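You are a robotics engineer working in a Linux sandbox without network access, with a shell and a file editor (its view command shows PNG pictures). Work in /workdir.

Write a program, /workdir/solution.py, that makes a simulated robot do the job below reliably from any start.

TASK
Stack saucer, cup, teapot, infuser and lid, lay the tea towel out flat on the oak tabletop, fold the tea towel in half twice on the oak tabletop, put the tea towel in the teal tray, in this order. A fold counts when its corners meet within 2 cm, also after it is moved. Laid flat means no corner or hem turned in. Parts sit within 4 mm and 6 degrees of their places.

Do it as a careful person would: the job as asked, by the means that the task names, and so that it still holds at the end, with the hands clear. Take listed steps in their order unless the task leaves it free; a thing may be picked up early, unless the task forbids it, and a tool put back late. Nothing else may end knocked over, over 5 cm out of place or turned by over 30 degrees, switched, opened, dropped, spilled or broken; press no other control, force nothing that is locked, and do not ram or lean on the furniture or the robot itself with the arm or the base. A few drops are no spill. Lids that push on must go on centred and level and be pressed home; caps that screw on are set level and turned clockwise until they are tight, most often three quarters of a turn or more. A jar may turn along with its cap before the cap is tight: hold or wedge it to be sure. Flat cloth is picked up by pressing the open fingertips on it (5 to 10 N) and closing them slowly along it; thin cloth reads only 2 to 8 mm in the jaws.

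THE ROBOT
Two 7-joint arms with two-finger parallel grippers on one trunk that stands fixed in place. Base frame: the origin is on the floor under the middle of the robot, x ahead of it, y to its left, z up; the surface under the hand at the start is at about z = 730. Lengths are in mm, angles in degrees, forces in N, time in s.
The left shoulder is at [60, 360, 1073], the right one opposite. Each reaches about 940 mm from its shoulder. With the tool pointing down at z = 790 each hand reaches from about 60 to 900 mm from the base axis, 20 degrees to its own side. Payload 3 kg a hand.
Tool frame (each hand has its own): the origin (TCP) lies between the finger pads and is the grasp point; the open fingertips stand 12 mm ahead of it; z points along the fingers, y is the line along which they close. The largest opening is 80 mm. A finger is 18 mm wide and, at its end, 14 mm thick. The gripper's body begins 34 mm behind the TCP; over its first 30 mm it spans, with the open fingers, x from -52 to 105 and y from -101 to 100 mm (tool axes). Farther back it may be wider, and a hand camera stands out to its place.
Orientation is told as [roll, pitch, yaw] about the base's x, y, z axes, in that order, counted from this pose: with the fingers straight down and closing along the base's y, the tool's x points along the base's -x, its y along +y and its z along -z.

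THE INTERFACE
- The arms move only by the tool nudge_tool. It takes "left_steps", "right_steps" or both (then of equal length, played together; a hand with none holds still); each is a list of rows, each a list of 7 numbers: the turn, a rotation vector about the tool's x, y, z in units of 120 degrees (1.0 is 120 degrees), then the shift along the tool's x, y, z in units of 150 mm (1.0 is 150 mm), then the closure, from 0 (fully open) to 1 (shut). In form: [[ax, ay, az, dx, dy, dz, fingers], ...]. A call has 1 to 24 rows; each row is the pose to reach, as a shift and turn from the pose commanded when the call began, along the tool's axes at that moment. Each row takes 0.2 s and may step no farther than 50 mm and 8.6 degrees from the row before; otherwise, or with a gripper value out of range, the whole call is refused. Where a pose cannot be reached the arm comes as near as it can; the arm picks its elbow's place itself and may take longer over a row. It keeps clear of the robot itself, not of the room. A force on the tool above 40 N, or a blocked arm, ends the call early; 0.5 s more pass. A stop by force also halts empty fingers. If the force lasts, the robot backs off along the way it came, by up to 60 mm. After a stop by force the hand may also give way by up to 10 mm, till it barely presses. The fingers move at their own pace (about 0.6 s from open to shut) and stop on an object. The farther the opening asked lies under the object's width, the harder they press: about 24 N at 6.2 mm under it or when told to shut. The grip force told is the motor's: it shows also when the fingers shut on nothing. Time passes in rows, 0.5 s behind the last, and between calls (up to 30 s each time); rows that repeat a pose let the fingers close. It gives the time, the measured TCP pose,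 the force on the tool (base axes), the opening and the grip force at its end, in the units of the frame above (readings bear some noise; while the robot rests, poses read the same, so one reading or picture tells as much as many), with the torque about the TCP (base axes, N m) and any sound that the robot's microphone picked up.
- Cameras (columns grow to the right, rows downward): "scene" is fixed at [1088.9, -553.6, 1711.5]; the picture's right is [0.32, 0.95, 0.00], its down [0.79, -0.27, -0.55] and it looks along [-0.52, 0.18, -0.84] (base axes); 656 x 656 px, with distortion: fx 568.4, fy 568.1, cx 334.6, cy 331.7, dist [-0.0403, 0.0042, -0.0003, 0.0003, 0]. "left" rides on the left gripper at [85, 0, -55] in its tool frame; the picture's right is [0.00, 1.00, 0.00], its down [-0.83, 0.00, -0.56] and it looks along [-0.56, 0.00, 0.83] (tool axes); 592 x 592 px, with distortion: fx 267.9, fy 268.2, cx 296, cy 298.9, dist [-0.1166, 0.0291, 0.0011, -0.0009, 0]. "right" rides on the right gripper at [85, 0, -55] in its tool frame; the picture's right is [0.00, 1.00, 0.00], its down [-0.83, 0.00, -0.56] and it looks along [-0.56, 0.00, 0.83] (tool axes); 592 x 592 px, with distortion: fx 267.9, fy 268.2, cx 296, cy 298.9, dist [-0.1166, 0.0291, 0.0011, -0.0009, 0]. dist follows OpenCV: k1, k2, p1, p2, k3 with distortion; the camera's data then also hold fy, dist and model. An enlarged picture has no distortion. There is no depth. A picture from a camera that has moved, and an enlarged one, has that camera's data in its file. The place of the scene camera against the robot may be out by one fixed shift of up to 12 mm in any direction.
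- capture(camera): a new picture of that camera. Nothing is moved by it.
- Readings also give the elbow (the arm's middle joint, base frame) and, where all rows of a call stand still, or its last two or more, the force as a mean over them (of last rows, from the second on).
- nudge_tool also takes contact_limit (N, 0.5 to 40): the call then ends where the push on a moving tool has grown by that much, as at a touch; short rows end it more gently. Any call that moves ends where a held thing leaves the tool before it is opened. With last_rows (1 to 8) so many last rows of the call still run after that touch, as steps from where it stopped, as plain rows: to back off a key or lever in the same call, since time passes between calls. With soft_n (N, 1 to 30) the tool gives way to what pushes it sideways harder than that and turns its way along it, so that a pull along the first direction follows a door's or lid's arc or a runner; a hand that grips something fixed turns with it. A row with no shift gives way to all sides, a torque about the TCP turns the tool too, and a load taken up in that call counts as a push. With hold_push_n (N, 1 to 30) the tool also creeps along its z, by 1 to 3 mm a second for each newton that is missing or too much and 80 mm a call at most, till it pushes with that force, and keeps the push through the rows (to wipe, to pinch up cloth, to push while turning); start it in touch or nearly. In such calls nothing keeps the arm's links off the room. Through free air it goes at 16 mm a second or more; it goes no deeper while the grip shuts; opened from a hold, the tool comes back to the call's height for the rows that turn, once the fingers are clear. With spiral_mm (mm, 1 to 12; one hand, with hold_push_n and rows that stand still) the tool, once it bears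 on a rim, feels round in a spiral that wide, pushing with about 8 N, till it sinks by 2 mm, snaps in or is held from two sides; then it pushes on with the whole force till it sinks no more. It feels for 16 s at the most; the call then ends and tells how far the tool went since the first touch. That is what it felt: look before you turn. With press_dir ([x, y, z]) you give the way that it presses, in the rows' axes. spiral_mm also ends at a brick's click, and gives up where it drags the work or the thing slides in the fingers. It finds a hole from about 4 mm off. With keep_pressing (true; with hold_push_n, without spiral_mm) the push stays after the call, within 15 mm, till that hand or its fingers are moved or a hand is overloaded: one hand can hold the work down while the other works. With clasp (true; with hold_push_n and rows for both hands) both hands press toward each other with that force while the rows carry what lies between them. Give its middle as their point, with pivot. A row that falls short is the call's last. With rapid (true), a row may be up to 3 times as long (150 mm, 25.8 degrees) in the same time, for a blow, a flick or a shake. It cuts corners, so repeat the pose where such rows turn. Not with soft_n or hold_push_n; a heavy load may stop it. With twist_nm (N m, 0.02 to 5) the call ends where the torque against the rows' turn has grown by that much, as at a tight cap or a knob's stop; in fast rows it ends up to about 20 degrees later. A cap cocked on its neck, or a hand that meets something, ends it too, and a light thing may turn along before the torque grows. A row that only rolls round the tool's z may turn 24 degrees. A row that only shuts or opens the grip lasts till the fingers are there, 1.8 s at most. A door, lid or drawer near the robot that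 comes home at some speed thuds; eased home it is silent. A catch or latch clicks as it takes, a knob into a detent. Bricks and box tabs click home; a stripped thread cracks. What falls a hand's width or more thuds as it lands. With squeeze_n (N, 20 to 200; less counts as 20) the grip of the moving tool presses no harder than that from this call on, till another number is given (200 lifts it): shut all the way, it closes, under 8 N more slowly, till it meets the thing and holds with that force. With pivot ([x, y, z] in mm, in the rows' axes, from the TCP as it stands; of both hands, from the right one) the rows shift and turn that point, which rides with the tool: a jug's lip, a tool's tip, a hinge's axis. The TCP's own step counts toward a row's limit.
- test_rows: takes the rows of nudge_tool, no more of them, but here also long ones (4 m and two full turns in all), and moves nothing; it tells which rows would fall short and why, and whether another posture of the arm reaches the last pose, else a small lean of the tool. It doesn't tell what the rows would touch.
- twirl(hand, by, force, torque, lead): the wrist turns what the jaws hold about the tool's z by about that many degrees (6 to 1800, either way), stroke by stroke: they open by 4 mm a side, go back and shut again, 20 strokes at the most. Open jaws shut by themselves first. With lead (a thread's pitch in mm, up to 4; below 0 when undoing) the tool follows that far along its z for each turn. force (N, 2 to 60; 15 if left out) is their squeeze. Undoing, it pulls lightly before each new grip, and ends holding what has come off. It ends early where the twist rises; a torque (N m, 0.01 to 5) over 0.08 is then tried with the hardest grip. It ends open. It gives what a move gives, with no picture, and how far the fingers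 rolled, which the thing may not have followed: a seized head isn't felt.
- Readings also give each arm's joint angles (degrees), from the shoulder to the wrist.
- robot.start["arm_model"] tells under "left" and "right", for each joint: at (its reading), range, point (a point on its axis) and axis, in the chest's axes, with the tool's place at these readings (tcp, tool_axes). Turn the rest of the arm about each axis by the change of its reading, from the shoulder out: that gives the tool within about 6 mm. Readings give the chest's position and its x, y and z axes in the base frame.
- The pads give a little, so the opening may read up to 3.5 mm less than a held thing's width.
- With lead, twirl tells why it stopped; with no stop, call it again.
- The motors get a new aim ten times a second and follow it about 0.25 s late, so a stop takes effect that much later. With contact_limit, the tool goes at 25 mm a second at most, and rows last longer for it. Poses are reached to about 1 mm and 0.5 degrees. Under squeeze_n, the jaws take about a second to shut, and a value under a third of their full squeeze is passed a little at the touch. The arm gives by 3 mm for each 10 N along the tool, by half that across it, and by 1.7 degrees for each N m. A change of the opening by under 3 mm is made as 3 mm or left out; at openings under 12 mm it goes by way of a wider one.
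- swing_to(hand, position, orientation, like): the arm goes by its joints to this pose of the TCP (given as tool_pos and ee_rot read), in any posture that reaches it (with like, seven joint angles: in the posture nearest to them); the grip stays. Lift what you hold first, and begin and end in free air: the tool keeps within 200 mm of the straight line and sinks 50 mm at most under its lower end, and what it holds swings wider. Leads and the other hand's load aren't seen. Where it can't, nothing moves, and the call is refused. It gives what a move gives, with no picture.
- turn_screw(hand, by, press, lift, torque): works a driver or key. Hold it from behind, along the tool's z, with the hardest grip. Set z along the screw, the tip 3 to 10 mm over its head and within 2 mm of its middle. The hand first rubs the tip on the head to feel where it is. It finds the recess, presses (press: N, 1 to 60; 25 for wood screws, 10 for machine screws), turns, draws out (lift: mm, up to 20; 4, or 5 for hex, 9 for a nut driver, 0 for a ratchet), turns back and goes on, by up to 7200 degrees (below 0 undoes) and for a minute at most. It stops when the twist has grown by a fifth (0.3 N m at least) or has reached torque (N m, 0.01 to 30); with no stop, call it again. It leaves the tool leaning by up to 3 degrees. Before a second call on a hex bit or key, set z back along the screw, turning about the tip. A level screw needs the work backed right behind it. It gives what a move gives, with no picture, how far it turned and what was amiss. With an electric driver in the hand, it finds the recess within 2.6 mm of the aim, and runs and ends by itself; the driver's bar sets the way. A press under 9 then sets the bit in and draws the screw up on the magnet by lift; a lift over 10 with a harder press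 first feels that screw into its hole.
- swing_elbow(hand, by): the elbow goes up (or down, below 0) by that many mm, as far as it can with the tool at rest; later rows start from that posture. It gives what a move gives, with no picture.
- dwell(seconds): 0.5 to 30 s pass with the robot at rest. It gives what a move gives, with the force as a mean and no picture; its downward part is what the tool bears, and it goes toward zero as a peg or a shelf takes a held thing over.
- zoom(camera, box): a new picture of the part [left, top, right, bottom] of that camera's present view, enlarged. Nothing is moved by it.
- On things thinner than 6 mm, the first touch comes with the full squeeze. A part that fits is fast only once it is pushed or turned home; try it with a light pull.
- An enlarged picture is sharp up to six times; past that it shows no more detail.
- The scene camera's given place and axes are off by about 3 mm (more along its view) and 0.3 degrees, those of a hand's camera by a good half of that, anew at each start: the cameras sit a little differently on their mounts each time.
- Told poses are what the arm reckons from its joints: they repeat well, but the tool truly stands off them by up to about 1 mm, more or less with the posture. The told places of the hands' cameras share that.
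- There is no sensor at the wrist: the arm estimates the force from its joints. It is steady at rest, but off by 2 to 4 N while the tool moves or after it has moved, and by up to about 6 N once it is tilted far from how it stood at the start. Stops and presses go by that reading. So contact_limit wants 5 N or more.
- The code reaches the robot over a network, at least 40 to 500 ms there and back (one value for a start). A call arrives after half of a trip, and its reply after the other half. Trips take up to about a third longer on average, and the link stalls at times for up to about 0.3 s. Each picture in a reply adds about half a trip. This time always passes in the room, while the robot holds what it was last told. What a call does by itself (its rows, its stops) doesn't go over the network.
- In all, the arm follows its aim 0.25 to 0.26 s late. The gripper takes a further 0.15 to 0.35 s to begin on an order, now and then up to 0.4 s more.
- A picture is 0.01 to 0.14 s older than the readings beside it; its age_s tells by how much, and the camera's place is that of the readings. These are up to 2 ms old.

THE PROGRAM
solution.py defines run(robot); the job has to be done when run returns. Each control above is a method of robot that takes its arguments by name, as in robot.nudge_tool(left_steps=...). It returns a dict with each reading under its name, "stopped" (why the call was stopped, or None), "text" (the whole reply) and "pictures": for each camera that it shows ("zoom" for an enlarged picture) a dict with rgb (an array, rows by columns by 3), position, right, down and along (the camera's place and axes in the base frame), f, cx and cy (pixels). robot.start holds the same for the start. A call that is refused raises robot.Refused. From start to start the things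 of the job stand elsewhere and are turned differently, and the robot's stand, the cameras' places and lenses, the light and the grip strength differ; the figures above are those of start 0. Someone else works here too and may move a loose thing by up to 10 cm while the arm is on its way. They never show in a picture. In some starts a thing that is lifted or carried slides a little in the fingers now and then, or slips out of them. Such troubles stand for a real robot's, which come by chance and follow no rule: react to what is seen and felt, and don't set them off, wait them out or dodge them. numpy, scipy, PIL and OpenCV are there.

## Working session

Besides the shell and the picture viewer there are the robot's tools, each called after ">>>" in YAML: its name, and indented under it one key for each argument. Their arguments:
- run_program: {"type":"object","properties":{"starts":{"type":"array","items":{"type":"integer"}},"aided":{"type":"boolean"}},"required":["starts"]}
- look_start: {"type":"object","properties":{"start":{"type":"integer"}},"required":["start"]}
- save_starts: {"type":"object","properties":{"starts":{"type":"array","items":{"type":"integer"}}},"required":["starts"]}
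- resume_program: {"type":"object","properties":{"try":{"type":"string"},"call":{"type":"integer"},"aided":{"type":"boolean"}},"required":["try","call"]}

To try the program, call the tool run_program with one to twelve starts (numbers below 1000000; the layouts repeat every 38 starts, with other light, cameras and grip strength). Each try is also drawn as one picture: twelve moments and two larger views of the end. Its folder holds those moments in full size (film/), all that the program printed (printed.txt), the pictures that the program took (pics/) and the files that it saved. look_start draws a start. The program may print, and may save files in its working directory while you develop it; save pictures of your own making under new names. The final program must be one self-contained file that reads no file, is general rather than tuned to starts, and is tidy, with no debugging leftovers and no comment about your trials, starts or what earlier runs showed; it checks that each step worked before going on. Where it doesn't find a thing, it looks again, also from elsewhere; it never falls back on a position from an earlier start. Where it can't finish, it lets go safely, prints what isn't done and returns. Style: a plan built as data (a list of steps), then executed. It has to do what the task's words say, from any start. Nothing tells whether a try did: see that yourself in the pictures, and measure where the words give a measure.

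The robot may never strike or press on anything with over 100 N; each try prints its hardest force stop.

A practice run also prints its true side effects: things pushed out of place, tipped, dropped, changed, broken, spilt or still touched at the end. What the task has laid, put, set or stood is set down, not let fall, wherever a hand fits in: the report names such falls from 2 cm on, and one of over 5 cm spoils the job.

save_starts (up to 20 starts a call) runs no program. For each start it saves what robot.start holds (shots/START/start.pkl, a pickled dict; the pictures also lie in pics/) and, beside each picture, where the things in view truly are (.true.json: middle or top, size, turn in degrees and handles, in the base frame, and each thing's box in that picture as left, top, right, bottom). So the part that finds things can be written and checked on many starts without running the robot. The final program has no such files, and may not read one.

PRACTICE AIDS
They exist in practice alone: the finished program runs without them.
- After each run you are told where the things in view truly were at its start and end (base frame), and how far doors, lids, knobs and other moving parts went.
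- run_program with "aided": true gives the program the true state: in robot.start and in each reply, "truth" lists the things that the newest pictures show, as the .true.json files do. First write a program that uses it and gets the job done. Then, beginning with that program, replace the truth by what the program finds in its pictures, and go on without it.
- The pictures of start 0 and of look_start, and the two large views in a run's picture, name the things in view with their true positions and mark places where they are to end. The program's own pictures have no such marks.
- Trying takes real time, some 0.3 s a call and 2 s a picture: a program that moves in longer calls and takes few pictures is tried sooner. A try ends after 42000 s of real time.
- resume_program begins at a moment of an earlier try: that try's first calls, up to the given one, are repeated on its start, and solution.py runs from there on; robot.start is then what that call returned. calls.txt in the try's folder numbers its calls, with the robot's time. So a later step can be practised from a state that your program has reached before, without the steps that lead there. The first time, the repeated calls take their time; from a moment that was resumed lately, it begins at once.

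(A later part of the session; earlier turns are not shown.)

```bash
cd /workdir; cat dev/sight.py; cat dev/stack.py
```

```text
# ---------------------------------------------------------------- table and tray

TABLE_HALF = (286.0, 420.0)
TRAY_HALF = (125.0, 91.0)
TRAY_RIM = 35.0
TRAY_FLOOR = 4.0
TEA_TRAY_HALF = (175.0, 120.0)
TEA_TRAY_RIM = 14.0
OAK = np.array([0.25, 0.38])


class Frame:
    """A level frame on the tabletop: u along its heading, v to the left of that, h up."""

    def __init__(self, centre, angle):
        self.centre, self.angle = at_height(centre, TABLE_Z), float(angle)
        self.u, self.v = bearing(angle), bearing(angle + 90)

    def at(self, u, v, h=0.0):
        u, v, h = (np.asarray(x, float)[..., None] for x in (u, v, h))
        return self.centre + u * self.u + v * self.v + h * UP

    def local(self, points):
        return (np.asarray(points, float) - self.centre) @ np.array([self.u, self.v, UP]).T

    def outside(self, half, points):
        """How far points lie outside a rectangle of these half sizes round the frame's centre."""
        return (np.abs(self.local(points)[..., :2]) - half).max(-1)

    def grid(self, half_u, half_v, step, h=0.0):
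        u, v = (np.arange(-round(half / step), round(half / step) + 1) * step for half in (half_u, half_v))
        return self.at(*np.meshgrid(u, v, indexing="ij"), h)


def tealness(view):
    return ramp(-view.tones[..., 0], 0.2, 0.4) * ramp(view.tones[..., 1], -0.3, -0.15)


def woodness(view):
    return ramp(view.tones[..., 0] + view.tones[..., 1], 0.3, 0.52) * ramp(view.tones[..., 2], 3.6, 4.0)


def brownness(view):
    red, yellow, _ = np.moveaxis(view.tones, -1, 0)
    return ramp(red - 0.6 * yellow, 0.02, 0.1)


def colour_cast(view, table):
    """How far the tones of the tabletop in a picture lie from those of oak in white light."""
    tones, seen = view.sample(view.tones, table.grid(TABLE_HALF[0] - 30.0, 190.0, 8.0))
    tones = tones[seen & (tones[..., 0] > 0.0) & (np.abs(tones[..., 1] - 0.42) < 0.25), :2]
    return np.array([*(np.median(tones, 0) - OAK), 0.0], np.float32) if len(tones) > 200 else None


def pooled(views, images, points):
    """The mean of the images at these points over the views that show them, and how many do."""
    samples = [view.sample(image, points) for view, image in zip(views, images)]
    count = sum(seen.astype(float) for _, seen in samples)
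    return sum(values * seen for values, seen in samples) / np.maximum(count, 1), count


def outline_contrast(views, images, frame, half, band, sides, h=0.0):
    """How much more the images hold just inside these sides of a rectangle than just outside."""
    along, depth = np.linspace(-0.85, 0.85, 40)[:, None], np.linspace(0.1, 1.0, 4)[None] * band
    contrasts = []
    for axis, sign in sides:
        offsets = np.array([half[axis] - depth, half[axis] + depth]) * sign
        places = (offsets, along * half[1]) if axis == 0 else (along * half[0], offsets)
        values, count = pooled(views, images, frame.at(*np.broadcast_arrays(*places), h))
        contrasts.append(np.mean((values[0] - values[1]) * (count.min(0) > 0)))
    return np.array(contrasts)


def fit_rectangle(score, frame, reach):
    """Climbs from a frame to the nearby one with the best score."""
    def moved(x):
        return Frame(frame.at(x[0], x[1]), frame.angle + x[2] / 4)
    simplex = np.vstack([np.zeros(3), np.eye(3) * reach])
    best = optimize.minimize(lambda x: -score(moved(x)), np.zeros(3), method="Nelder-Mead",
                             options=dict(initial_simplex=simplex, xatol=0.2, fatol=1e-3))
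    return moved(best.x)


def best_rectangle(views, images, around, angles, half, band, span, h=0.0):
    """Searches near a point for the rectangle that the images fill and that they end at."""
    step = band / 3
    u, v = (np.abs(np.arange(-round((x + band) / step), round((x + band) / step) + 1)) * step - x for x in half)
    outside = np.maximum(u[:, None], v[None])
    kernel = (np.where(outside > 0, -1.0, np.where(outside > -band, 1.0, 0.05))).astype(np.float32)
    found = []
    for angle in angles:
        points = Frame(around, angle).grid(half[0] + span, half[1] + span, step, h)
        values, count = pooled(views, images, points)
        scores = cv2.filter2D(((values - 0.5) * (count > 0)).astype(np.float32), -1, kernel,
                              borderType=cv2.BORDER_CONSTANT)
        peak = np.unravel_index(np.argmax(scores), scores.shape)
        found.append((scores[peak], Frame(points[peak], angle)))
    return max(found, key=lambda pair: pair[0])[1]


def find_table(views):
    """The tabletop's frame, with u pointing away from the robot; None if its edges don't show."""
    images = [np.maximum(woodness(view), tealness(view)).astype(np.float32) for view in views]
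    frame = best_rectangle(views, images, (600.0, 0.0, 0.0), np.arange(-75.0, 76.0, 3.0), TABLE_HALF, 30.0, 550.0)
    sides = [(0, -1), (1, -1), (1, 1)]
    for band in (25.0, 10.0):
        frame = fit_rectangle(lambda f: outline_contrast(views, images, f, TABLE_HALF, band, sides) @ [2, 1, 1],
                              frame, band / 2)
    near, right, left = outline_contrast(views, images, frame, TABLE_HALF, 25.0, sides)
    return frame if near > 0.3 and max(right, left) > 0.3 else None


def find_tray(views, table, likeness, half, rim):
    """The frame of a tray's rim, with u along its length and away from the robot; None if it doesn't show."""
    images = [likeness(view).astype(np.float32) for view in views]
    points = table.grid(*TABLE_HALF, 8.0, rim / 2)
    amount = ndimage.uniform_filter(pooled(views, images, points)[0], int(half[1] / 4.5), mode="constant")
    if amount.max() < 0.3:
        return None
    middle = points[np.unravel_index(np.argmax(amount), amount.shape)]
    frame = best_rectangle(views, images, middle, table.angle + np.arange(-90.0, 90.0, 5.0), half, 18.0, 110.0, rim)
    sides = [(0, -1), (0, 1), (1, -1), (1, 1)]
    for band in (12.0, 4.0):
        frame = fit_rectangle(lambda f: outline_contrast(views, images, f, half, band, sides, rim).sum(),
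                              frame, band / 2)
    return frame if np.sort(outline_contrast(views, images, frame, half, 12.0, sides, rim))[1] > 0.2 else None


# ---------------------------------------------------------------- stacking

HOVER = 95.0


def sight_part(job, hand, part, guess):
    """The part's placing from where the hand is, or None if it isn't near the guess."""
    view = job.rig.zoom(hand, guess.at(part.height * 0.7), part.radius + 28.0)
    placing, match = fit_part(view, part, guess, 10.0)
    marks = mark_match([view], [surfaces(view)], part, placing.foot, placing.axis, on_ground=False)
    note('sight', part, placing, match, marks)
    if match < 0.33 or marks < 0.65 or placing.tilt() > 25.0:
        return None
    if part.limbs:
        placing.handle += wrap(handle_heading([view], part, placing) - placing.handle,
                               180.0 if part is TEAPOT else 360.0)
    return placing


def measure(job, hand, part, last=None):
    """The mean of two looks at a part from opposite sides, or None if it isn't near where it was."""
    guess = job.placings[part]
    job.hover(guess.at(part.height), HOVER, [hand], last)
    if hand not in job.rig.cast:
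        job.capture(hand)
    first = sight_part(job, hand, part, guess)
    if first is None:
        return None
    job.turn_half_round(hand)
    guess = Placing(first.at(part.height) - guess.axis * part.height, guess.axis, first.handle)
    second = sight_part(job, hand, part, guess)
    if second is None or norm((first.at(part.height) - second.at(part.height))[:2]) > 12.0:
        return None
    placing = Placing((first.foot + second.foot) / 2, unit(first.axis + second.axis), (first.handle + second.handle) / 2)
    note('measure', part, placing)
    return placing


def find_again(job, part):
    """Searches round a part's last place, then over the whole table."""
    places = [job.placings[part].foot] + [job.table.at(u, v) for u, v in ((-60, 260), (-60, 0), (100, 200), (-60, -260))]
    taken = [(neighbour, placing.foot) for neighbour, placing in job.placings.items() if neighbour is not part]
    views = []
    for place in places:
        views.append(job.look(at_height(place, TABLE_Z), 330.0))
        found = search_parts(views, [part], job.table, taken)
        if found:
            job.placings[part] = found[part]
            if part.limbs:
                found[part].handle = handle_heading(views, part, found[part])
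            return
    raise Failed("the %s was not found" % part.name)


def floor_under(job, p):
    """The height of the tabletop or of the tea tray's floor at a point."""
    on_tray = np.all(np.abs(job.tea_tray.local(p)[:2]) < TEA_TRAY_HALF)
    return TABLE_Z + TRAY_FLOOR * on_tray


def inspect(job, hand, part, last=None):
    """Measures a part from close by, following it if it has been moved. Heights are taken from what it stands on."""
    for _ in range(3):
        placing = measure(job, hand, part, last)
        if placing:
            middle, base = placing.at(part.height * 0.8), job.under.get(part)
            floor = job.placings[base].foot[2] + base.seat if base else floor_under(job, middle)
            if placing.tilt() < 2.5:
                placing.foot, placing.axis = middle - UP * part.height * 0.8, UP
            if abs(placing.foot[2] - floor) < 8.0:
                placing.foot[2] = floor + 0.6 * part.radius * norm(placing.axis[:2])
            job.placings[part] = placing
            return placing
        find_again(job, part)
    raise Failed("the %s could not be measured" % part.name)


def grasp_pose(part, placing, yaw, side, lean):
    """The tool's pose on a part; side tells on which side of the tool the part's axis lies."""
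    radius, height, inward = part.grip
    across = bearing(yaw + 90.0) * side
    axes = turn(np.cross(across, UP), inward) @ tool_axes(yaw, lean)
    return placing.foot + tipped(placing.axis) @ (UP * height - across * radius), tipped(placing.axis) @ axes


def seat_of(job, base):
    """The placing that the next part has when it sits on the base."""
    placing = job.placings[base]
    return Placing(placing.at(base.height * 0.8) + UP * (base.seat - base.height * 0.8), UP, placing.handle)


def plan_transfer(job, part, seat, spins, hands=HANDS):
    """Chooses hand, grasp and one of the turns for taking a part to a placing."""
    source = job.placings[part]
    posts, end_posts = job.posts(skip=[part]), job.posts(skip=PARTS[:PARTS.index(part) + 1])
    grasps = [(yaw, 1.0) for yaw in np.arange(0.0, 360.0, 15.0)]
    if part is CUP:
        grasps = [(source.handle + way - 90.0 * side, side) for way in (0.0, 90.0, -90.0) for side in (1.0, -1.0)]
    options = []
    for hand, (yaw, side), lean in product(hands, grasps, (0.0, 10.0, -10.0, 20.0, -20.0, -30.0)):
        p, axes = grasp_pose(part, source, yaw, side, lean)
        cost = job.pose_cost(hand, p, axes, part.jaws[0], posts) + strain(hand, at_height(p, seat.foot[2] + 90.0), axes)
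        cost += abs(lean) * (3.0 if part is TEAPOT else 1.0) + job.turn_cost(hand, p, axes)
        cost += norm(job.rig.aim[hand][0] - p) / 50.0
        for spin in spins if cost < IMPOSSIBLE else ():
            q, final = grasp_pose(part, seat, yaw + spin, side, lean)
            roll = abs(wrist_roll(hand, q, yaw + spin) - wrist_roll(hand, p, yaw))
            total = cost + job.pose_cost(hand, q, final, part.jaws[0], end_posts) + roll / 20.0
            options.append((total + strain(hand, q + UP * 70.0, final), hand, yaw, side, lean, spin))
    if not options or min(options)[0] >= IMPOSSIBLE:
        raise Failed("no hand can take the %s to its place" % part.name)
    note('plan', part, min(options))
    return min(options)[1:]


def holds(rig, hand, part):
    return abs(rig.width(hand) - part.jaws[1]) < 3.5


def let_go(job, hand, gap, rise=70.0):
    rig = job.rig
    p, axes = rig.aim[hand]
    rig.move(hand, (None, None, gap))
    rig.move(hand, (p + UP * 30.0,), (p + UP * rise,), step=30.0)


def pick(job, hand, part, p, axes):
    """Closes the hand on a part at a pose. Gives how far the tool stands from that pose, in its own axes."""
    rig, gap, wanted = job.rig, part.jaws[0], p
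    job.park(other(hand))
    above = p + job.placings[part].axis * 20.0
    job.go({hand: (above + UP * 30.0, axes, gap)})
    clear = rig.move(hand, (above,), (), step=15.0, contact_limit=8.0)
    if clear and part is TEAPOT:
        rig.move(hand, (p - UP * 7.0,), step=8.0, contact_limit=5.0)
        wanted = p = at_height(p, rig.pose(hand)[0][2] + 2.0)
    if clear and rig.move(hand, (p,), step=8.0, contact_limit=8.0):
        rig.move(hand, (None, None, 0.0))
    if not holds(rig, hand, part):
        let_go(job, hand, gap)
        raise Failed("the %s was not gripped" % part.name)
    return axes.T @ (rig.pose(hand)[0] - wanted) * [1.0, 0.0, 1.0]


def carry(job, hand, part, p, axes):
    """Takes the held part to a pose of the tool, no higher than needed."""
    rig = job.rig
    here, now = rig.aim[hand]
    posts = job.posts(skip=[part])
    track = np.linspace(here, p, 12)[:, None, :2]
    near = np.linalg.norm(track - posts[:, :2], axis=-1).min(0) < posts[:, 2] + part.grip[0] + 90.0
    z = max(p[2], here[2] + 25.0, posts[near, 3].max(initial=0.0) + part.grip[1] + 15.0)
    across = rig.route(hand, (at_height(here, z), now), (at_height(p, z), axes))
    rig.move(hand, (here + UP * 12.0,), (at_height(here, z),), *across, (p,), (), step=28.0, swing=6.0)
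    if not holds(rig, hand, part):
        job.under.pop(part, None)
        job.placings[part] = Placing(at_height(rig.pose(hand)[0], TABLE_Z), UP)
        let_go(job, hand, part.jaws[0])
        find_again(job, part)
        raise Failed("the %s slipped out of the fingers" % part.name)


def lower(job, hand, p, axes, beyond):
    """Lowers the held part until it bears on something. Gives the height left to the pose, or None without a touch."""
    rig = job.rig
    rig.move(hand, (at_height(p, rig.aim[hand][0][2]), axes), ())
    if rig.move(hand, (p - UP * beyond,), step=5.0, contact_limit=6.0):
        return None
    return rig.pose(hand)[0][2] - p[2]


def put_down(job, hand, part, spot, p, axes):
    """Stands the held part on a free spot, for which the tool has this pose."""
    carry(job, hand, part, p + UP * 25.0, axes)
    lower(job, hand, p, axes, 10.0)
    job.under.pop(part, None)
    job.placings[part] = spot
    let_go(job, hand, part.jaws[0])


def take_off(job, part):
    """Takes a part off the stack and back to where it came from."""
    spot = job.homes[part]
    spins = [wrap(spot.handle - job.placings[part].handle)] if part.limbs else (-45.0, 0.0, 45.0)
    hand, yaw, side, lean, spin = plan_transfer(job, part, spot, spins)
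    pick(job, hand, part, *grasp_pose(part, job.placings[part], yaw, side, lean))
    put_down(job, hand, part, spot, *grasp_pose(part, spot, yaw + spin, side, lean))


def plan_stacking(job, part, base, hands=HANDS):
    """Chooses hand, grasp and turn for putting a part on its base. Handles end up along the table's depth."""
    handle, spins = job.placings[part].handle, np.arange(-90.0, 91.0, 45.0)
    if part.limbs:
        spins = [wrap(job.table.angle + way - handle) for way in (0.0, 180.0)]
    if part is TEAPOT:
        spins = [wrap(job.placings[base].handle - handle)]
    return plan_transfer(job, part, seat_of(job, base), spins, hands)


def stack(job, part, base):
    """Puts a part on its base and checks how it sits."""
    if part in job.under:
        take_off(job, part)
    hand = plan_stacking(job, part, base)[0]
    inspect(job, hand, base)
    source = inspect(job, hand, part, plan_stacking(job, part, base, [hand])[1])
    hand, yaw, side, lean, spin = plan_stacking(job, part, base, [hand])
    grasp = grasp_pose(part, source, yaw, side, lean)
    miss = pick(job, hand, part, *grasp)
    seat = seat_of(job, base)
    p, axes = grasp_pose(part, seat, yaw + spin, side, lean)
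    p = p + axes @ miss
    carry(job, hand, part, p + UP * (base.height - base.seat + 12.0), axes)
    left = lower(job, hand, p, axes, 4.0)
    note('down', part, left, job.capture(hand))
    if left is None or left > 7.0:
        put_down(job, hand, part, source, *grasp)
        raise Failed("the %s did not go into the %s" % (part.name, base.name))
    job.homes[part], job.under[part] = source, base
    job.placings[part] = Placing(seat.foot.copy(), UP, source.handle + spin)
    let_go(job, hand, part.jaws[0])
    placing = inspect(job, hand, part)
    off = placing.at(part.height * 0.8) - seat.at(part.height * 0.8)
    note('seated', part, off, placing.tilt())
    if placing.tilt() > 3.0 or norm(off[:2]) > 2.8 or abs(off[2]) > 6.0:
        raise Failed("the %s does not sit on the %s" % (part.name, base.name))
```

```bash
cd /workdir; cat dev/tea.py; cat dev/dbg.py dev/poses.py dev/e24.py dev/e31.py dev/m1.py; cat dev/mock.py
```

```text
# ---------------------------------------------------------------- finding the tea things

DARKER, BRIGHTER, BLUER, WHITER, EITHER = (0.2, 0.2, -1.0), (0, 0, 1.0), (-0.5, -0.9, -0.3), (0.5, 0.9, 0.3), None


@dataclass(frozen=True)
class Part:
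    """A round part, measured from the middle of its foot.

    rims: circles that show as edges: radius, height, the change of tone going outward, weight, and the
        range of elevations, in the plane through the axis, from which they show.
    marks: circles that lie on one kind of surface: radius, height, kind.
    limbs: points (radius, height) on the handle; a negative radius is on the spout.
    seat: how far above this part's foot the next one stands.
    grip: the grasp point's radius and height, and how far the fingers lean toward the axis there.
    jaws: the opening to come with, and the width that the held part reads.
    """
    name: str
    radius: float
    height: float
    seat: float
    rims: tuple
    marks: tuple
    grip: tuple = ()
    jaws: tuple = ()
    limbs: tuple = ()


SAUCER = Part("saucer", 61.0, 15.0, 5.0,
              rims=((59.3, 15.0, BLUER, 1.0, 0, 180), (61.0, 15.0, WHITER, 0.5, 92, 180)),
              marks=((20, 7, "china"), (42, 11, "china"), (54, 14, "china"), (68, 10, "wood")))
CUP = Part("cup", 45.0, 50.0, 42.0,
           rims=((45.1, 50.0, DARKER, 1.0, 0, 180), (41.9, 48.5, EITHER, 0.3, 0, 180),
                 (45.1, 43.0, BLUER, 1.0, 0, 78), (45.1, 38.0, WHITER, 1.0, 0, 78)),
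           marks=((10, 50, "grey"), (28, 50, "grey"), (40, 50, "grey"), (52, 45, "wood")),
           grip=(42.8, 42.0, 5.0), jaws=(26.0, 5.0),
           limbs=((52, 42), (58, 43), (64, 40), (68, 30)))
TEAPOT = Part("teapot", 50.0, 72.0, 32.0,
              rims=((22.5, 70.5, BRIGHTER, 1.0, 100, 180), (22.5, 70.5, BRIGHTER, 1.0, 80, 100),
                    (24.0, 72.0, BRIGHTER, 0.5, 0, 80), (50.0, 36.0, EITHER, 1.0, 90, 116),
                    (50.0, 18.0, EITHER, 1.0, 55, 88), (50.0, 22.0, BLUER, 1.0, 0, 70)),
              marks=((8, 71, "dark"), (18, 71, "dark"), (29, 67, "china"), (43, 48, "grey"), (57, 30, "wood")),
              grip=(0.0, 79.5, 0.0), jaws=(62.0, 52.5),
              limbs=((57, 53), (66, 56), (76, 55), (82, 42), (79, 27), (66, 22),
                     (-56, 35), (-63, 42), (-66, 52), (-72, 62)))
INFUSER = Part("infuser", 26.6, 49.0, 42.0,
               rims=((26.6, 49.0, EITHER, 1.0, 0, 180), (19.4, 49.0, EITHER, 0.6, 0, 180),
                     (17.8, 47.5, EITHER, 0.6, 0, 180), (26.6, 39.5, EITHER, 0.7, 0, 70),
                     (21.5, 0.0, EITHER, 0.7, 0, 70)),
               marks=((6, 48, "dark"), (14, 48, "dark"), (23, 49, "grey"), (34, 44, "wood")),
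               grip=(0.0, 51.0, 0.0), jaws=(68.0, 52.0))
LID = Part("lid", 27.0, 29.0, 0.0,
           rims=((27.0, 10.0, DARKER, 1.0, 85, 180), (27.0, 7.0, DARKER, 1.0, 0, 85),
                 (7.75, 24.0, WHITER, 0.4, 70, 115)),
           marks=((3, 27, "blue"), (17, 12, "china"), (24, 10, "china"), (33, 8, "wood")),
           grip=(0.0, 29.0, 0.0), jaws=(36.0, 15.0))
PARTS = (SAUCER, CUP, TEAPOT, INFUSER, LID)


@dataclass
class Placing:
    """Where a part is: the middle of its foot, its axis, and the heading of its handle."""
    foot: np.ndarray
    axis: np.ndarray
    handle: float = 0.0

    def at(self, height):
        return self.foot + self.axis * height

    def tilt(self):
        return float(np.degrees(np.arccos(np.clip(self.axis[2], -1, 1))))


def spokes(axis, count):
    first = unit(np.cross(axis, np.eye(3)[np.argmin(np.abs(axis))]))
    angles = np.arange(count)[:, None] * 2 * np.pi / count
    return np.cos(angles) * first + np.sin(angles) * np.cross(axis, first)


def surfaces(view):
    """For each kind of surface, how much each pixel looks like it."""
    red, yellow, light = np.moveaxis(view.tones, -1, 0)
    warmth = 1.5 * red + yellow
    blue = ramp(-yellow, 0.2, 0.45)
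    grey = ramp(-np.abs(warmth + 0.08), -0.36, -0.22) * (1 - blue)
    shade = np.median(light[warmth > 0.45]) if np.any(warmth > 0.45) else np.median(light)
    bright = ramp(light, shade - 0.1, shade + 0.3)
    return dict(china=grey * bright, grey=grey, dark=grey * (1 - ramp(light, shade + 0.1, shade + 0.55)),
                blue=blue, wood=ramp(warmth, 0.16, 0.3))


def mark_match(views, kinds, part, feet, axis=UP, on_ground=True):
    """From 0 to 1, how well the pictures show the part standing at each of these places."""
    matches = []
    for radius, height, kind in part.marks if on_ground else part.marks[:-1]:
        points = feet[..., None, :] + axis * height + spokes(axis, 16) * radius
        values, count = pooled(views, [images[kind] for images in kinds], points)
        matches.append(np.where(count > 0, values, 0.3).mean(-1))
    matches += matches[-1:] * on_ground
    return np.exp(np.log(np.array(matches) * 0.9 + 0.1).mean(0))


def rim_match(view, gradient, part, foot, axis, gain):
    """From 0 to 1, how well the picture's edges follow the rims of the part at this place."""
    outward = spokes(axis, 72)
    table = np.array([(r, h, weight, low, high) for r, h, _, weight, low, high in part.rims])[:, None]
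    points = foot + axis * table[..., 1:2] + outward * table[..., :1]
    sight = view.origin - points
    elevation = np.degrees(np.arctan2(sight @ axis, np.sum(sight * outward, -1)))
    pixels = view.project(points)
    along = np.roll(pixels, 1, 1) - np.roll(pixels, -1, 1)
    normal = along[..., ::-1] * [1, -1] / np.maximum(np.linalg.norm(along, axis=-1, keepdims=True), 1e-6)
    (across, seen), (down, _) = view.sample(gradient[0], points), view.sample(gradient[1], points)
    change = across * normal[..., :1] + down * normal[..., 1:]
    strength = np.array([np.linalg.norm(row, axis=-1) if rim[2] is None else row @ rim[2]
                         for rim, row in zip(part.rims, change)])
    strength = np.maximum(strength, 0) * gain
    weight = table[..., 2] * seen * ramp(elevation - table[..., 3], -2, 2) * ramp(table[..., 4] - elevation, -2, 2)
    return float(np.sum(weight * strength / (strength + 1)) / max(weight.sum(), 30.0))


def fit_part(view, part, guess, search=6.0):
    """Refines a placing until the part's rims lie on the picture's edges. Gives it with the match."""
    middle, axis = guess.at(part.height * 0.8), guess.axis
    scale = view.focal[0] / norm(middle - view.origin)
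    first, second = spokes(axis, 4)[:2]

    def placing(x):
        tilted = unit(axis + (first * x[3] + second * x[4]) / 40.0)
        return Placing(middle + x[:3] - tilted * part.height * 0.8, tilted, guess.handle)

    x, match = np.zeros(5), 0.0
    for blur in (1.6, 0.7, 0.3):
        sigma = max(blur * scale, 0.5)
        smooth = cv2.GaussianBlur(view.tones, (0, 0), sigma)
        gradient = [cv2.Sobel(smooth, cv2.CV_32F, *order) / 8 * np.hypot(sigma, 1.2) for order in ((1, 0), (0, 1))]

        def cost(y):
            trial = placing(y)
            return 2e-4 * (y[2:] @ y[2:]) - rim_match(view, gradient, part, trial.foot, trial.axis, 12.0)

        if blur > 1.0:
            shifts = np.arange(-search, search + 0.1, 2.0)
            x = min((np.array([*(first * a + second * b), 0.0, 0.0]) for a in shifts for b in shifts), key=cost)
        for _ in range(2):
            simplex = x + np.vstack([np.zeros(5), np.eye(5) * blur * 1.5])
            best = optimize.minimize(cost, x, method="Nelder-Mead",
                                     options=dict(initial_simplex=simplex, xatol=0.03, fatol=1e-4, maxfev=350))
            x, match = best.x, -best.fun
    return placing(x), match


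def likely_places(views, kinds, part, table):
    """The few places on the table where the pictures look most like the part, each with its match."""
    feet = table.grid(TABLE_HALF[0] - part.radius / 2, TABLE_HALF[1] - part.radius / 2, 4.0, 3.0).reshape(-1, 3)
    _, height, kind = part.marks[1]
    feet = feet[pooled(views, [images[kind] for images in kinds], feet + (part.marks[1][0], 0, height))[0] > 0.3]
    feet = feet[table.local(feet)[:, 1] > -150.0]
    match = mark_match(views, kinds, part, feet) if len(feet) else np.zeros(1)
    places = []
    while len(places) < 4 and match.max() > 0.7:
        near = np.linalg.norm(feet - feet[np.argmax(match)], axis=-1) < part.radius
        places.append((match.max(), feet[near & (match > 0.97 * match.max())].mean(0)))
        match[near] = 0.0
    return places


def search_parts(views, parts, table, taken=()):
    """The likeliest placings of these parts that keep clear of each other; parts that don't show are left out."""
    kinds = [surfaces(view) for view in views]
    best, found = 0.0, {}
    for choice in product(*[likely_places(views, kinds, part, table) + [None] for part in parts]):
        chosen = {part: place for part, place in zip(parts, choice) if place}
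        feet = [(part, foot) for part, (_, foot) in chosen.items()]
        worth = sum((match - 0.55) * part.radius for part, (match, _) in chosen.items())
        if worth > best and all(norm((p - q)[:2]) > 0.8 * (a.radius + b.radius)
                                for i, (a, p) in enumerate(feet) for b, q in [*feet[:i], *taken]):
            best, found = worth, {part: Placing(foot, UP) for part, foot in feet}
    return found


def handle_heading(views, part, placing):
    """The heading along which the pictures show the part's handle."""
    headings = np.arange(0.0, 360.0, 2.0)
    outward = np.array([bearing(angle) for angle in headings])[:, None]
    sideways, limbs = np.cross(UP, outward), np.array(part.limbs, float)
    points = placing.foot + outward * limbs[:, :1] + placing.axis * limbs[:, 1:]
    images = [surfaces(view)["china"] for view in views]
    on, left, right = (pooled(views, images, points + sideways * offset)[0] for offset in (0.0, 10.0, -10.0))
    return float(headings[np.argmax(ndimage.gaussian_filter1d((on - 0.4 * (left + right)).mean(1), 1.5, mode="wrap"))])


# ---- development only
import os, pickle, re, sys
START = int(re.search(r'start(\d+)', os.getcwd()).group(1)) if re.search(r'start(\d+)', os.getcwd()) else -1
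LOG = open('log.txt', 'a', buffering=1) if START >= 0 else sys.stdout
TRUTH = {}
JOB = []
NCALL = [0]
def log(*a): print(*a, file=LOG)
def r1(v): return np.round(np.asarray(v, float), 1).tolist()
STD = ('time_s', 'left_', 'right_', 'chest', 'left joints', 'right joints')
_call = Rig.call
def _logged(self, control, **kw):
    t = time.time()
    if not TRUTH:
        for th in self.robot.start.get('truth') or []: TRUTH[th['name']] = th
    rep = _call(self, control, **kw); NCALL[0] += 1
    for th in rep.get('truth') or []: TRUTH[th['name']] = th
    s = '#%d %s' % (NCALL[0], control)
    if control in ('nudge_tool', 'swing_to', 'dwell'):
        for h in HANDS:
            if h+'_steps' in kw or kw.get('hand') == h:
                s += ' %s[%d] %s %s F%s w%.1f/%.0f' % (h[0].upper(), len(kw.get(h+'_steps', [])), rep[h+'_tool_pos'], rep[h+'_ee_rot'], rep.get(h+'_mean force', rep[h+'_wrist_force']), rep[h+'_width'], rep[h+'_finger_force'])
        s += ' t=%s' % rep['time_s']
    else: s += ' %s' % kw.get('camera', '')
    if control == 'test_rows' and not any('would fall' in k for k in rep): return rep
    if control in ('capture', 'zoom'):
        pic = list(rep['pictures'].values())[0]
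        os.makedirs('shots', exist_ok=True)
        cv2.imwrite('shots/%03d.png' % NCALL[0], np.asarray(pic['rgb'])[..., ::-1])
        pickle.dump(dict(pic={k: v for k, v in pic.items() if k != 'rgb'}, truth=dict(TRUTH), camera=kw['camera'], control=control,
                         cast=self.cast.get(kw['camera']), reading={k: v for k, v in self.reading.items() if k not in ('pictures', 'text', 'truth', 'arm_model')}), open('shots/%03d.pkl' % NCALL[0], 'wb'))
    extra = [l for l in rep.get('text', '').split('\n') if l and not l.startswith(STD)] if control not in ('capture', 'zoom') else []
    log(s, 'real=%.0f' % (time.time()-t), ('STOP ' + str(rep['stopped'])) if rep.get('stopped') else '', *[e for e in extra if e != rep.get('stopped')])
    return rep
Rig.call = _logged
def truth(rig, name):
    if not TRUTH:
        for th in rig.robot.start.get('truth') or []: TRUTH[th['name']] = th
    return TRUTH[name]
def corners(rig, say=True):
    t = truth(rig, 'tea towel'); C = np.array(t['own_corners'])
    if say: log('   towel', C.astype(int).tolist(), t['lies_open'], t['top_z'], 'sides', [int(norm(C[i]-C[(i+1) % 4])) for i in range(4)])
    return C

NAMES = dict(saucer='blue-rimmed saucer', cup='wide teacup', teapot='little teapot', infuser='tea infuser', lid='teapot lid')
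def fmt(a):
    if isinstance(a, Part):
        t = TRUTH.get(NAMES[a.name])
        if not t: return a.name
        c = np.array(t['centre'], float)-(14*bearing(t['yaw']) if a is CUP else 0)
        return '%s[true %s y%d t%d]' % (a.name, r1(c), t['yaw'], t['tilt'])
    if isinstance(a, Placing): return 'foot%s tilt%s h%.0f' % (r1(a.foot), r1(np.degrees(a.axis[:2])), a.handle)
    if isinstance(a, Frame): return 'frame%s %.1f' % (r1(a.centre[:2]), a.angle)
    if isinstance(a, View): return ''
    if isinstance(a, Outline): return 'outline(%.0f%% sure %.2f)' % (a.area/TOWEL.prod()*100, a.sure.mean())
    if isinstance(a, str) and a == 'towel':
        t = TRUTH.get('tea towel')
        if not t or not JOB or not JOB[0].table: return a
        return 'TRUE%s %s' % (str([np.round(JOB[0].table.local(c)).astype(int).tolist() for c in t['own_corners']]).replace(' ', ''), t['lies_open'])
    if isinstance(a, str) and a == 'low' and 'tea towel' in TRUTH:
        C = np.array(TRUTH['tea towel']['own_corners']); i = np.argsort(C[:, 2]); return 'LOW%d%s next+%d' % (i[0], str(C[i[0]].astype(int).tolist()).replace(' ', ''), C[i[1], 2] - C[i[0], 2])
    if isinstance(a, str) and a == 'held' and 'tea towel' in TRUTH:
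        C = np.array(TRUTH['tea towel']['own_corners']); rig = JOB[0].rig
        return ' '.join('%s:c%d@%d' % (h[0], np.argmin(norm(C - rig.pose(h)[0])), norm(C - rig.pose(h)[0]).min()) for h in HANDS) + ' sides' + str([int(norm(C[i] - C[(i + 1) % 4])) for i in range(4)]).replace(' ', '')
    if isinstance(a, (float, np.floating)): return '%.2f' % a
    if isinstance(a, np.ndarray): return str(r1(a))
    if isinstance(a, (tuple, list)): return '(' + ' '.join(fmt(x) for x in a) + ')'
    return str(a)
def note(*a): log('   >', *[fmt(x) for x in a])
POSES = {0: ([561.0, -400.0], 0.0, [493.0, -701.0], -2.0), 1: ([711.0, -50.0], 0.0, [643.0, -353.0], -1.0), 2: ([644.0, 78.0], 45.0, [783.0, -198.0], 47.0), 3: ([611.0, -50.0], 0.0, [537.0, -345.0], -3.0), 4: ([611.0, -400.0], 0.0, [490.0, -695.0], -5.0), 5: ([611.0, -400.0], 0.0, [543.0, -700.0], 1.0), 6: ([611.0, -50.0], 0.0, [524.0, -345.0], 5.0), 7: ([661.0, 0.0], 0.0, [622.0, -304.0], -3.0), 8: ([561.0, -400.0], 0.0, [475.0, -712.0], 0.0), 9: ([680.0, 43.0], 45.0, [825.0, -234.0], 46.0), 10: ([644.0, 149.0], 45.0, [824.0, -87.0], 46.0), 11: ([711.0, -50.0], 0.0, [607.0, -350.0], 1.0), 12: ([680.0, 114.0], 45.0, [817.0, -166.0], 43.0), 13: ([680.0, 43.0], 45.0, [823.0, -226.0], 47.0), 14: ([680.0, 43.0], 45.0, [812.0, -248.0], 42.0), 15: ([611.0, -50.0], 0.0, [533.0, -353.0], -3.0), 16: ([611.0, -50.0], 0.0, [519.0, -351.0], 0.0), 17: ([661.0, 0.0], 0.0, [623.0, -301.0], -2.0), 18: ([680.0, 43.0], 45.0, [851.0, -217.0], 45.0), 19: ([611.0, -50.0], 0.0, [524.0, -347.0], -5.0), 20: ([680.0, 114.0], 45.0, [836.0, -144.0], 42.0), 21: ([611.0, -50.0], 0.0, [521.0, -358.0], -2.0), 22: ([680.0, 43.0], 45.0, [845.0, -197.0], 46.0), 23: ([680.0, 43.0], 45.0, [839.0, -238.0], 45.0), 24: ([680.0, 43.0], 45.0, [853.0, -209.0], 47.0),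 25: ([611.0, -50.0], 0.0, [498.0, -354.0], -1.0), 26: ([511.0, -50.0], 0.0, [436.0, -351.0], 0.0), 27: ([511.0, -50.0], 0.0, [438.0, -351.0], 1.0), 28: ([661.0, 0.0], 0.0, [580.0, -306.0], -3.0), 29: ([644.0, 78.0], 45.0, [803.0, -178.0], 40.0), 30: ([680.0, 43.0], 45.0, [847.0, -207.0], 40.0), 31: ([680.0, 43.0], 45.0, [829.0, -221.0], 45.0), 32: ([511.0, -350.0], 0.0, [416.0, -652.0], 4.0), 33: ([661.0, 0.0], 0.0, [557.0, -295.0], -6.0), 34: ([644.0, 78.0], 45.0, [787.0, -205.0], 49.0), 35: ([611.0, -50.0], 0.0, [560.0, -340.0], -3.0), 36: ([680.0, 43.0], 45.0, [845.0, -198.0], 46.0), 37: ([680.0, 43.0], 45.0, [828.0, -227.0], 40.0)}

def setup(job):
    c, a, b, ba = POSES[START % 38]; job.table = tb = Frame((*c, 0), a)
    job.tray = Frame((*b, 0), ba) if b else Frame(tb.at(-80, -300), a)
    job.tea_tray = Frame(tb.at(-71, 278), tb.angle); z = 4.
    for p in PARTS: job.placings[p] = Placing(tb.at(-176, 230, z), UP, tb.angle); z += p.seat
    job.placings[SAUCER] = Placing(tb.at(-176, 230, 4.), UP); job.towel = tb.at(-80, -20)
    job.placings[Part('other', 110., 72., 0, (), ())] = Placing(tb.at(0, 290, 4.), UP)
def true_outline(job):
    C = np.array(truth(job.rig, 'tea towel')['own_corners'], float); o = Outline.__new__(Outline)
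    if np.cross(C[1] - C[0], C[2] - C[1])[2] < 0: C = C[::-1]
    o.rim = np.vstack([np.linspace(C[i], C[(i + 1) % 4], int(norm(C[i] - C[(i + 1) % 4]) / 2), endpoint=False) for i in range(4)]); o.middle = C.mean(0)
    return o
def miss(job, what, angle=None):
    C = np.array(truth(job.rig, 'tea towel')['own_corners'], float)
    if angle is None: angle = getattr(job, 'crease', job.table.angle)
    L = Frame(C.mean(0), angle).local(C); f = lambda v: str(np.round(v).astype(int).tolist()).replace(' ', '')
    D = [norm(C[i] - C[j]) for i, j in ((0, 3), (1, 2), (0, 1), (3, 2), (0, 2), (1, 3))]
    log('   > MISS', what, f(L), 'f1', f(D[:2]), 'max', int(max(D)), 'w', [job.rig.width(h) for h in HANDS if job.holds(h)], 't', job.rig.reading['time_s'])
def setup(job):
    rig = job.rig; T = lambda n: truth(rig, n)
    t = T('oak tabletop'); job.table = tb = Frame(np.array(t['top'], float), t['yaw'] + 90)
    t = TRUTH.get('basket'); job.tray = Frame(np.array(t['top'], float), t['yaw'] + 90) if t else Frame(tb.at(-80, -300), tb.angle)
    job.tea_tray = Frame(tb.at(-71, 278), tb.angle); z = 4.
    for p in PARTS: job.placings[p] = Placing(tb.at(-176, 230, z), UP, tb.angle); z += p.seat
    job.placings[SAUCER] = Placing(tb.at(-176, 230, 4.), UP); job.towel = tb.at(-50, 0)
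    job.placings[Part('other', 110., 72., 0, (), ())] = Placing(tb.at(0, 290, 4.), UP)
LIMIT = 190
def run(robot):
    job = Job(robot); JOB.append(job); setup(job)
    try:
        for it in range(8):
            if len(job.free_hands()) == 2:
                release(job, [h for h in HANDS if job.rig.gap[h] < OPEN], OPEN)
                job.outline = see_towel(job); note('STATE', it, job.rig.reading['time_s'])
                if is_flat(job, job.outline) or job.outline.area > 0.95 * TOWEL.prod():
                    job.outline = see_towel(job, closely=True); is_flat(job, job.outline)
                    fold_lengthwise(job); fold_across(job); put_away(job); job.park(*HANDS); note('END', job.rig.reading['time_s'])
                    break
            if job.rig.reading['time_s'] > LIMIT: break
            try: open_out(job, it)
            except Failed as e: note('FAILED', e, job.rig.reading['time_s'])
    except Exception:
        import traceback; log(traceback.format_exc())
def run(robot):
    job = Job(robot); JOB.append(job); setup(job)
    try:
        job.outline = true_outline(job)
        fold_across(job); fold_again(job); put_away(job)
    except Exception:
        import traceback; log(traceback.format_exc())
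def run(robot):
    job = Job(robot)
    try:
        survey(job); note('survey', job.table, job.tray, job.tea_tray, *[x for kv in job.placings.items() for x in kv])
        for part, base in zip(PARTS[1:], PARTS):
            for attempt in range(3):
                try: stack(job, part, base); break
                except Failed as e: note('FAILED', e)
            else: break
    except Failed as e: note('FAILED', e)
    job.park(*HANDS)
# smoke test of solution.py on a kinematics-free mock robot: python dev/mock.py START [-v]
import sys, pickle, json, inspect as insp, numpy as np, cv2, time
from scipy.spatial.transform import Rotation
G={'__name__':'sol'}; exec(compile(open('/workdir/solution.py').read(),'solution.py','exec'),G)
globals().update({k:G[k] for k in ('Frame','TOOL_DOWN','CAMERA_AT','CAMERA_AXES','UP','Placing','PARTS','bearing','norm','unit','at_height')})
N=int(sys.argv[1]); S=pickle.load(open('/workdir/shots/%d/start.pkl'%N,'rb')); T={}
for c in ('scene','left','right'):
    d=json.load(open('/workdir/shots/%d/pics/000_%s.true.json'%(N,c)))
    for t in (d if isinstance(d,list) else d['things']): T[t['name']]=t
t=T['oak tabletop']; TB=Frame(np.array(t.get('top',t.get('centre')),float),t['yaw']+90)
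def rect(u,v,a,b): return TB.at(u+np.array([-a,a,a,-a])/2,v+np.array([-b,-b,b,b])/2)
class Mock:
    class Refused(Exception): pass
    def __init__(s):
        s.start=dict(S,truth=list(T.values())); s.r={k:v for k,v in S.items() if k not in('pictures','truth')}; s.t=0; s.state='heap'; s.rounds=0; s.calls=0
        s.pose={h:(np.array(S[h+'_tool_pos'],float),Rotation.from_euler('xyz',S[h+'_ee_rot'],degrees=True).as_matrix()@TOOL_DOWN) for h in('left','right')}
    def reply(s,stopped=None,**k):
        for h,(p,a) in s.pose.items(): s.r[h+'_tool_pos']=p.round(2).tolist(); s.r[h+'_ee_rot']=Rotation.from_matrix(a@TOOL_DOWN).as_euler('xyz',degrees=True).round(2).tolist()
        s.r['time_s']=round(s.t,1); s.calls+=1; return dict(s.r,stopped=stopped,text='',**k)
    def frames(s): return {f.function:f.frame.f_locals for f in insp.stack(0)}
    def nudge_tool(s,**k):
        F=s.frames(); stopped=None
        for h in('left','right'):
            rows=k.get(h+'_steps')
            if not rows: continue
            R=np.array(rows); assert 1<=len(R)<=24 and R.shape[1]==7 and np.isfinite(R).all()
            assert norm(np.diff(np.vstack([np.zeros(3),R[:,3:6]*150]),axis=0)).max()<=(150.01 if k.get('rapid') else 50.01)
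            q=Rotation.from_rotvec(np.vstack([np.zeros(3),R[:,:3]*120]),degrees=True); d=(q[:-1].inv()*q[1:]).as_rotvec(degrees=True)
            assert np.all((norm(d)<(25.8 if k.get('rapid') else 8.61))|((norm(d[:,:2])<1e-3)&(norm(d)<24))),d
            p,a=s.pose[h]; r=R[-1].copy()
            if 'stretch' in F: stopped='touch'; r[3:6]*=max(0,1-(30 if F['stretch']['longest']>400 else 60)/2/norm(r[3:6]*150))
            if 'lower' in F and 'contact_limit' in k: stopped='touch'; r[3:6]*=1-F['lower']['beyond']/norm(r[3:6]*150)
            p,a=p+a@r[3:6]*150,a@q[-1].as_matrix()
            if 'hold_push_n' in k: p=at_height(p,744.)
            s.pose[h]=(p,a); w=80*(1-r[6]); part=next((f['part'] for f in F.values() if isinstance(f.get('part'),G['Part'])),None)
            s.r[h+'_width']=w if w>1 else part.jaws[1] if part and part.jaws else 2.0
        s.t+=0.2*len(R)+0.8
        if 'release' in F and F['release']['hands']: s.dropped=s.pose[F['release']['hands'][0]][0]
        if 'spread' in F and 'stretch' in F: s.rounds+=1
        for name in('shift_tip','spread','draw_onto_table','fold_lengthwise','fold_across','put_away'):
            if name in F and 'release' in F: s.state=name
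        return s.reply(stopped)
    def test_rows(s,**k):
        assert all(len(v)<=24 for v in k.values()); return {'text':''}
    def dwell(s,**k): return s.reply()
    def towel(s):
        F=s.frames()
        if 'take_next_corner' in F:
            f=F['take_next_corner']; tip=at_height(f['place'],730); p=at_height(f['held'],730); w=np.cross(UP,unit(p-tip))*np.sign(np.cross(p-tip,TB.u)[2])*150
            return np.array([tip,p,tip+w])
        if 'draw_onto_table' in F:
            f=F['draw_onto_table']; return rect(TB.local(f['job'].towel)[0]-60,TB.local(f['job'].towel)[1],392,270)
        if s.state=='shift_tip': return np.array([TB.at(-105,-75),TB.at(-20,-20),TB.at(-40,70),at_height(s.dropped,730)+unit(at_height(s.dropped-TB.at(-50,30),0))*25,TB.at(-110,10)])
        if s.state=='draw_onto_table' and s.rounds==1: return np.array([TB.at(-276,-150),TB.at(60,-150),TB.at(116,-90),TB.at(116,120),TB.at(-276,120)])
        return {'heap':TB.at([-70,-105,-20,80,-10],[30,-75,-40,100,70]),'spread':rect(-150,0,272,270),'draw_onto_table':rect(-82,G['lane'](G['JOB'][0]),392,270),'fold_lengthwise':rect(-70,0,392,134),'fold_across':rect(-80,0,194,134),'put_away':rect(-80,-300,194,134)}[s.state]
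    def capture(s,camera,name=None):
        pic=dict(S['pictures'][camera])
        if camera!='scene':
            p,a=s.pose[camera]; ax=CAMERA_AXES@a.T; pic.update(position=p+a@CAMERA_AT,right=ax[0],down=ax[1],along=ax[2])
        n=pic['rgb'].shape[0]; px=np.stack(np.meshgrid(np.arange(n),np.arange(n)),-1).reshape(-1,1,2).astype(np.float32)
        xy=cv2.undistortPoints(px,np.array([[pic['f'],0,pic['cx']],[0,pic['fy'],pic['cy']],[0,0,1]]),np.array(pic['dist'],float))[:,0]
        ray=np.c_[xy,np.ones(len(xy))]@np.array([pic['right'],pic['down'],pic['along']]); o=np.array(pic['position'])
        rgb=np.full((n*n,3),90,np.uint8)
        for poly,h,col in((rect(0,0,572,840),0,(185,144,98)),(rect(-71,278,350,240),14,(150,95,62)),(rect(-80,-300,250,182),35,(50,125,125)),(s.towel(),2,(190,200,70))):
            P=o+ray*((730+h-o[2])/np.minimum(ray[:,2:],-1e-3)); m=np.zeros((1500,1500),np.uint8)
            cv2.fillPoly(m,[((poly[:,:2]+[200,900])*16).astype(np.int32)],1,shift=4); ij=np.clip(np.round(P[:,:2]+[200,900]),0,1499).astype(int)
            rgb[m[ij[:,1],ij[:,0]]>0]=col
        F=s.frames()
        if 'take_lowest_corner' in F:
            top=s.pose[F['take_lowest_corner']['holder']][0]; L=400 if F['take_short_edge']['count']==0 else 450; tip=top+[40,-30,-L]
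            V=G['View'](dict(pic,rgb=np.zeros((n,n,3),np.uint8))); m=np.full((n,n,3),90,np.uint8)
            for poly in ([tip,tip+[60,60,80],tip+[0,0,200],tip+[-60,-60,80]],): cv2.fillPoly(m,[V.project(np.array(poly)).astype(np.int32)],(190,200,70))
            rgb=m
        pic['rgb']=rgb.reshape(n,n,3); return s.reply(pictures={name or camera:pic})
    def zoom(s,camera,box): return s.capture(camera,'zoom')
AT=[(-176,230),(-41,230),(47,307),(-106,353),(-193,353)]
G['search_parts']=lambda views,parts,table,taken=():{p:Placing(TB.at(*AT[PARTS.index(p)],4.),UP) for p in parts}
G['handle_heading']=lambda v,p,pl: pl.handle or TB.angle+90
G['fit_part']=lambda v,p,g,search=6.:(Placing(g.foot.copy(),g.axis,g.handle),0.7)
G['mark_match']=lambda *a,**k:0.9
if 'log' in G:
    cv2.imwrite=lambda *a:None; G['os'].makedirs=lambda *a,**k:None; G['open']=lambda *a:open('/dev/null','wb')
    G['log']=lambda *a: print(*[(str(x)[-700:] if 'Traceback' in str(x) else str(x))[:1500 if 'Traceback' in str(x) else 200] for x in a]) if '-v' in sys.argv or any(k in ' '.join(map(str,a)) for k in('FAILED','Traceback')) else None
m=Mock(); t=time.time(); G['run'](m); print(N,'state',m.state,'sim s',round(m.t),'calls',m.calls,'cpu %.0f'%(time.time()-t))
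```

```bash
cd /workdir/runs; for r in 035 042; do for d in ${r}_*; do f=$d/log.txt; [ -f $f ] && echo $d first $(stat -c %y $(ls -tr $d/shots/*.png | head -1) | cut -c12-19) last $(stat -c %y $(ls -tr $d/shots/*.png | tail -1) | cut -c12-19) sim $(grep -o ' t=[0-9.]*' $f | tail -1) real $(grep -o 'real=[0-9]*' $f | cut -d= -f2 | paste -sd+ | bc); done; done
```

```text
035_start0 first 08:00:43 last 08:16:45 sim t=282.9 real
035_start1 first 07:59:22 last 08:11:51 sim t=196.5 real
035_start10 first 07:59:25 last 08:11:40 sim t=207.6 real
035_start12 first 07:59:30 last 08:12:29 sim t=224.9 real
035_start15 first 08:00:37 last 08:12:06 sim t=188.1 real
035_start2 first 08:00:46 last 08:16:12 sim t=284.8 real
035_start25 first 07:59:24 last 08:11:25 sim t=184.6 real
035_start26 first 07:59:19 last 08:03:37 sim t=97.2 real
035_start3 first 07:59:21 last 08:15:12 sim t=262.8 real
035_start32 first 08:00:32 last 08:17:17 sim t=289.9 real
042_start0 first 19:38:38 last 20:16:38 sim t=192.2 real
042_start1 first 19:38:27 last 20:23:59 sim t=301.5 real
042_start10 first 19:36:55 last 20:06:53 sim t=160.6 real
042_start12 first 19:36:47 last 20:28:56 sim t=308.0 real
042_start19 first 19:38:28 last 20:20:03 sim t=231.6 real
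042_start2 first 19:38:43 last 20:41:54 sim t=382.4 real
042_start26 first 19:38:39 last 20:27:51 sim t=293.5 real
042_start3 first 19:38:39 last 20:24:28 sim t=302.2 real
042_start32 first 19:36:43 last 20:14:06 sim t=193.2 real
042_start4 first 19:36:52 last 20:03:24 sim t=143.7 real
042_start7 first 19:36:58 last 20:36:20 sim t=343.3 real
042_start9 first 19:36:55 last 20:47:00 sim t=419.5 realbash: bc: command not found
bash: bc: command not found
bash: bc: command not found
bash: bc: command not found
bash: bc: command not found
bash: bc: command not found
bash: bc: command not found
bash: bc: command not found
bash: bc: command not found
bash: bc: command not found
bash: bc: command not found
bash: bc: command not found
bash: bc: command not found
bash: bc: command not found
bash: bc: command not found
bash: bc: command not found
bash: bc: command not found
bash: bc: command not found
bash: bc: command not found
bash: bc: command not found
bash: bc: command not found
bash: bc: command not found
```

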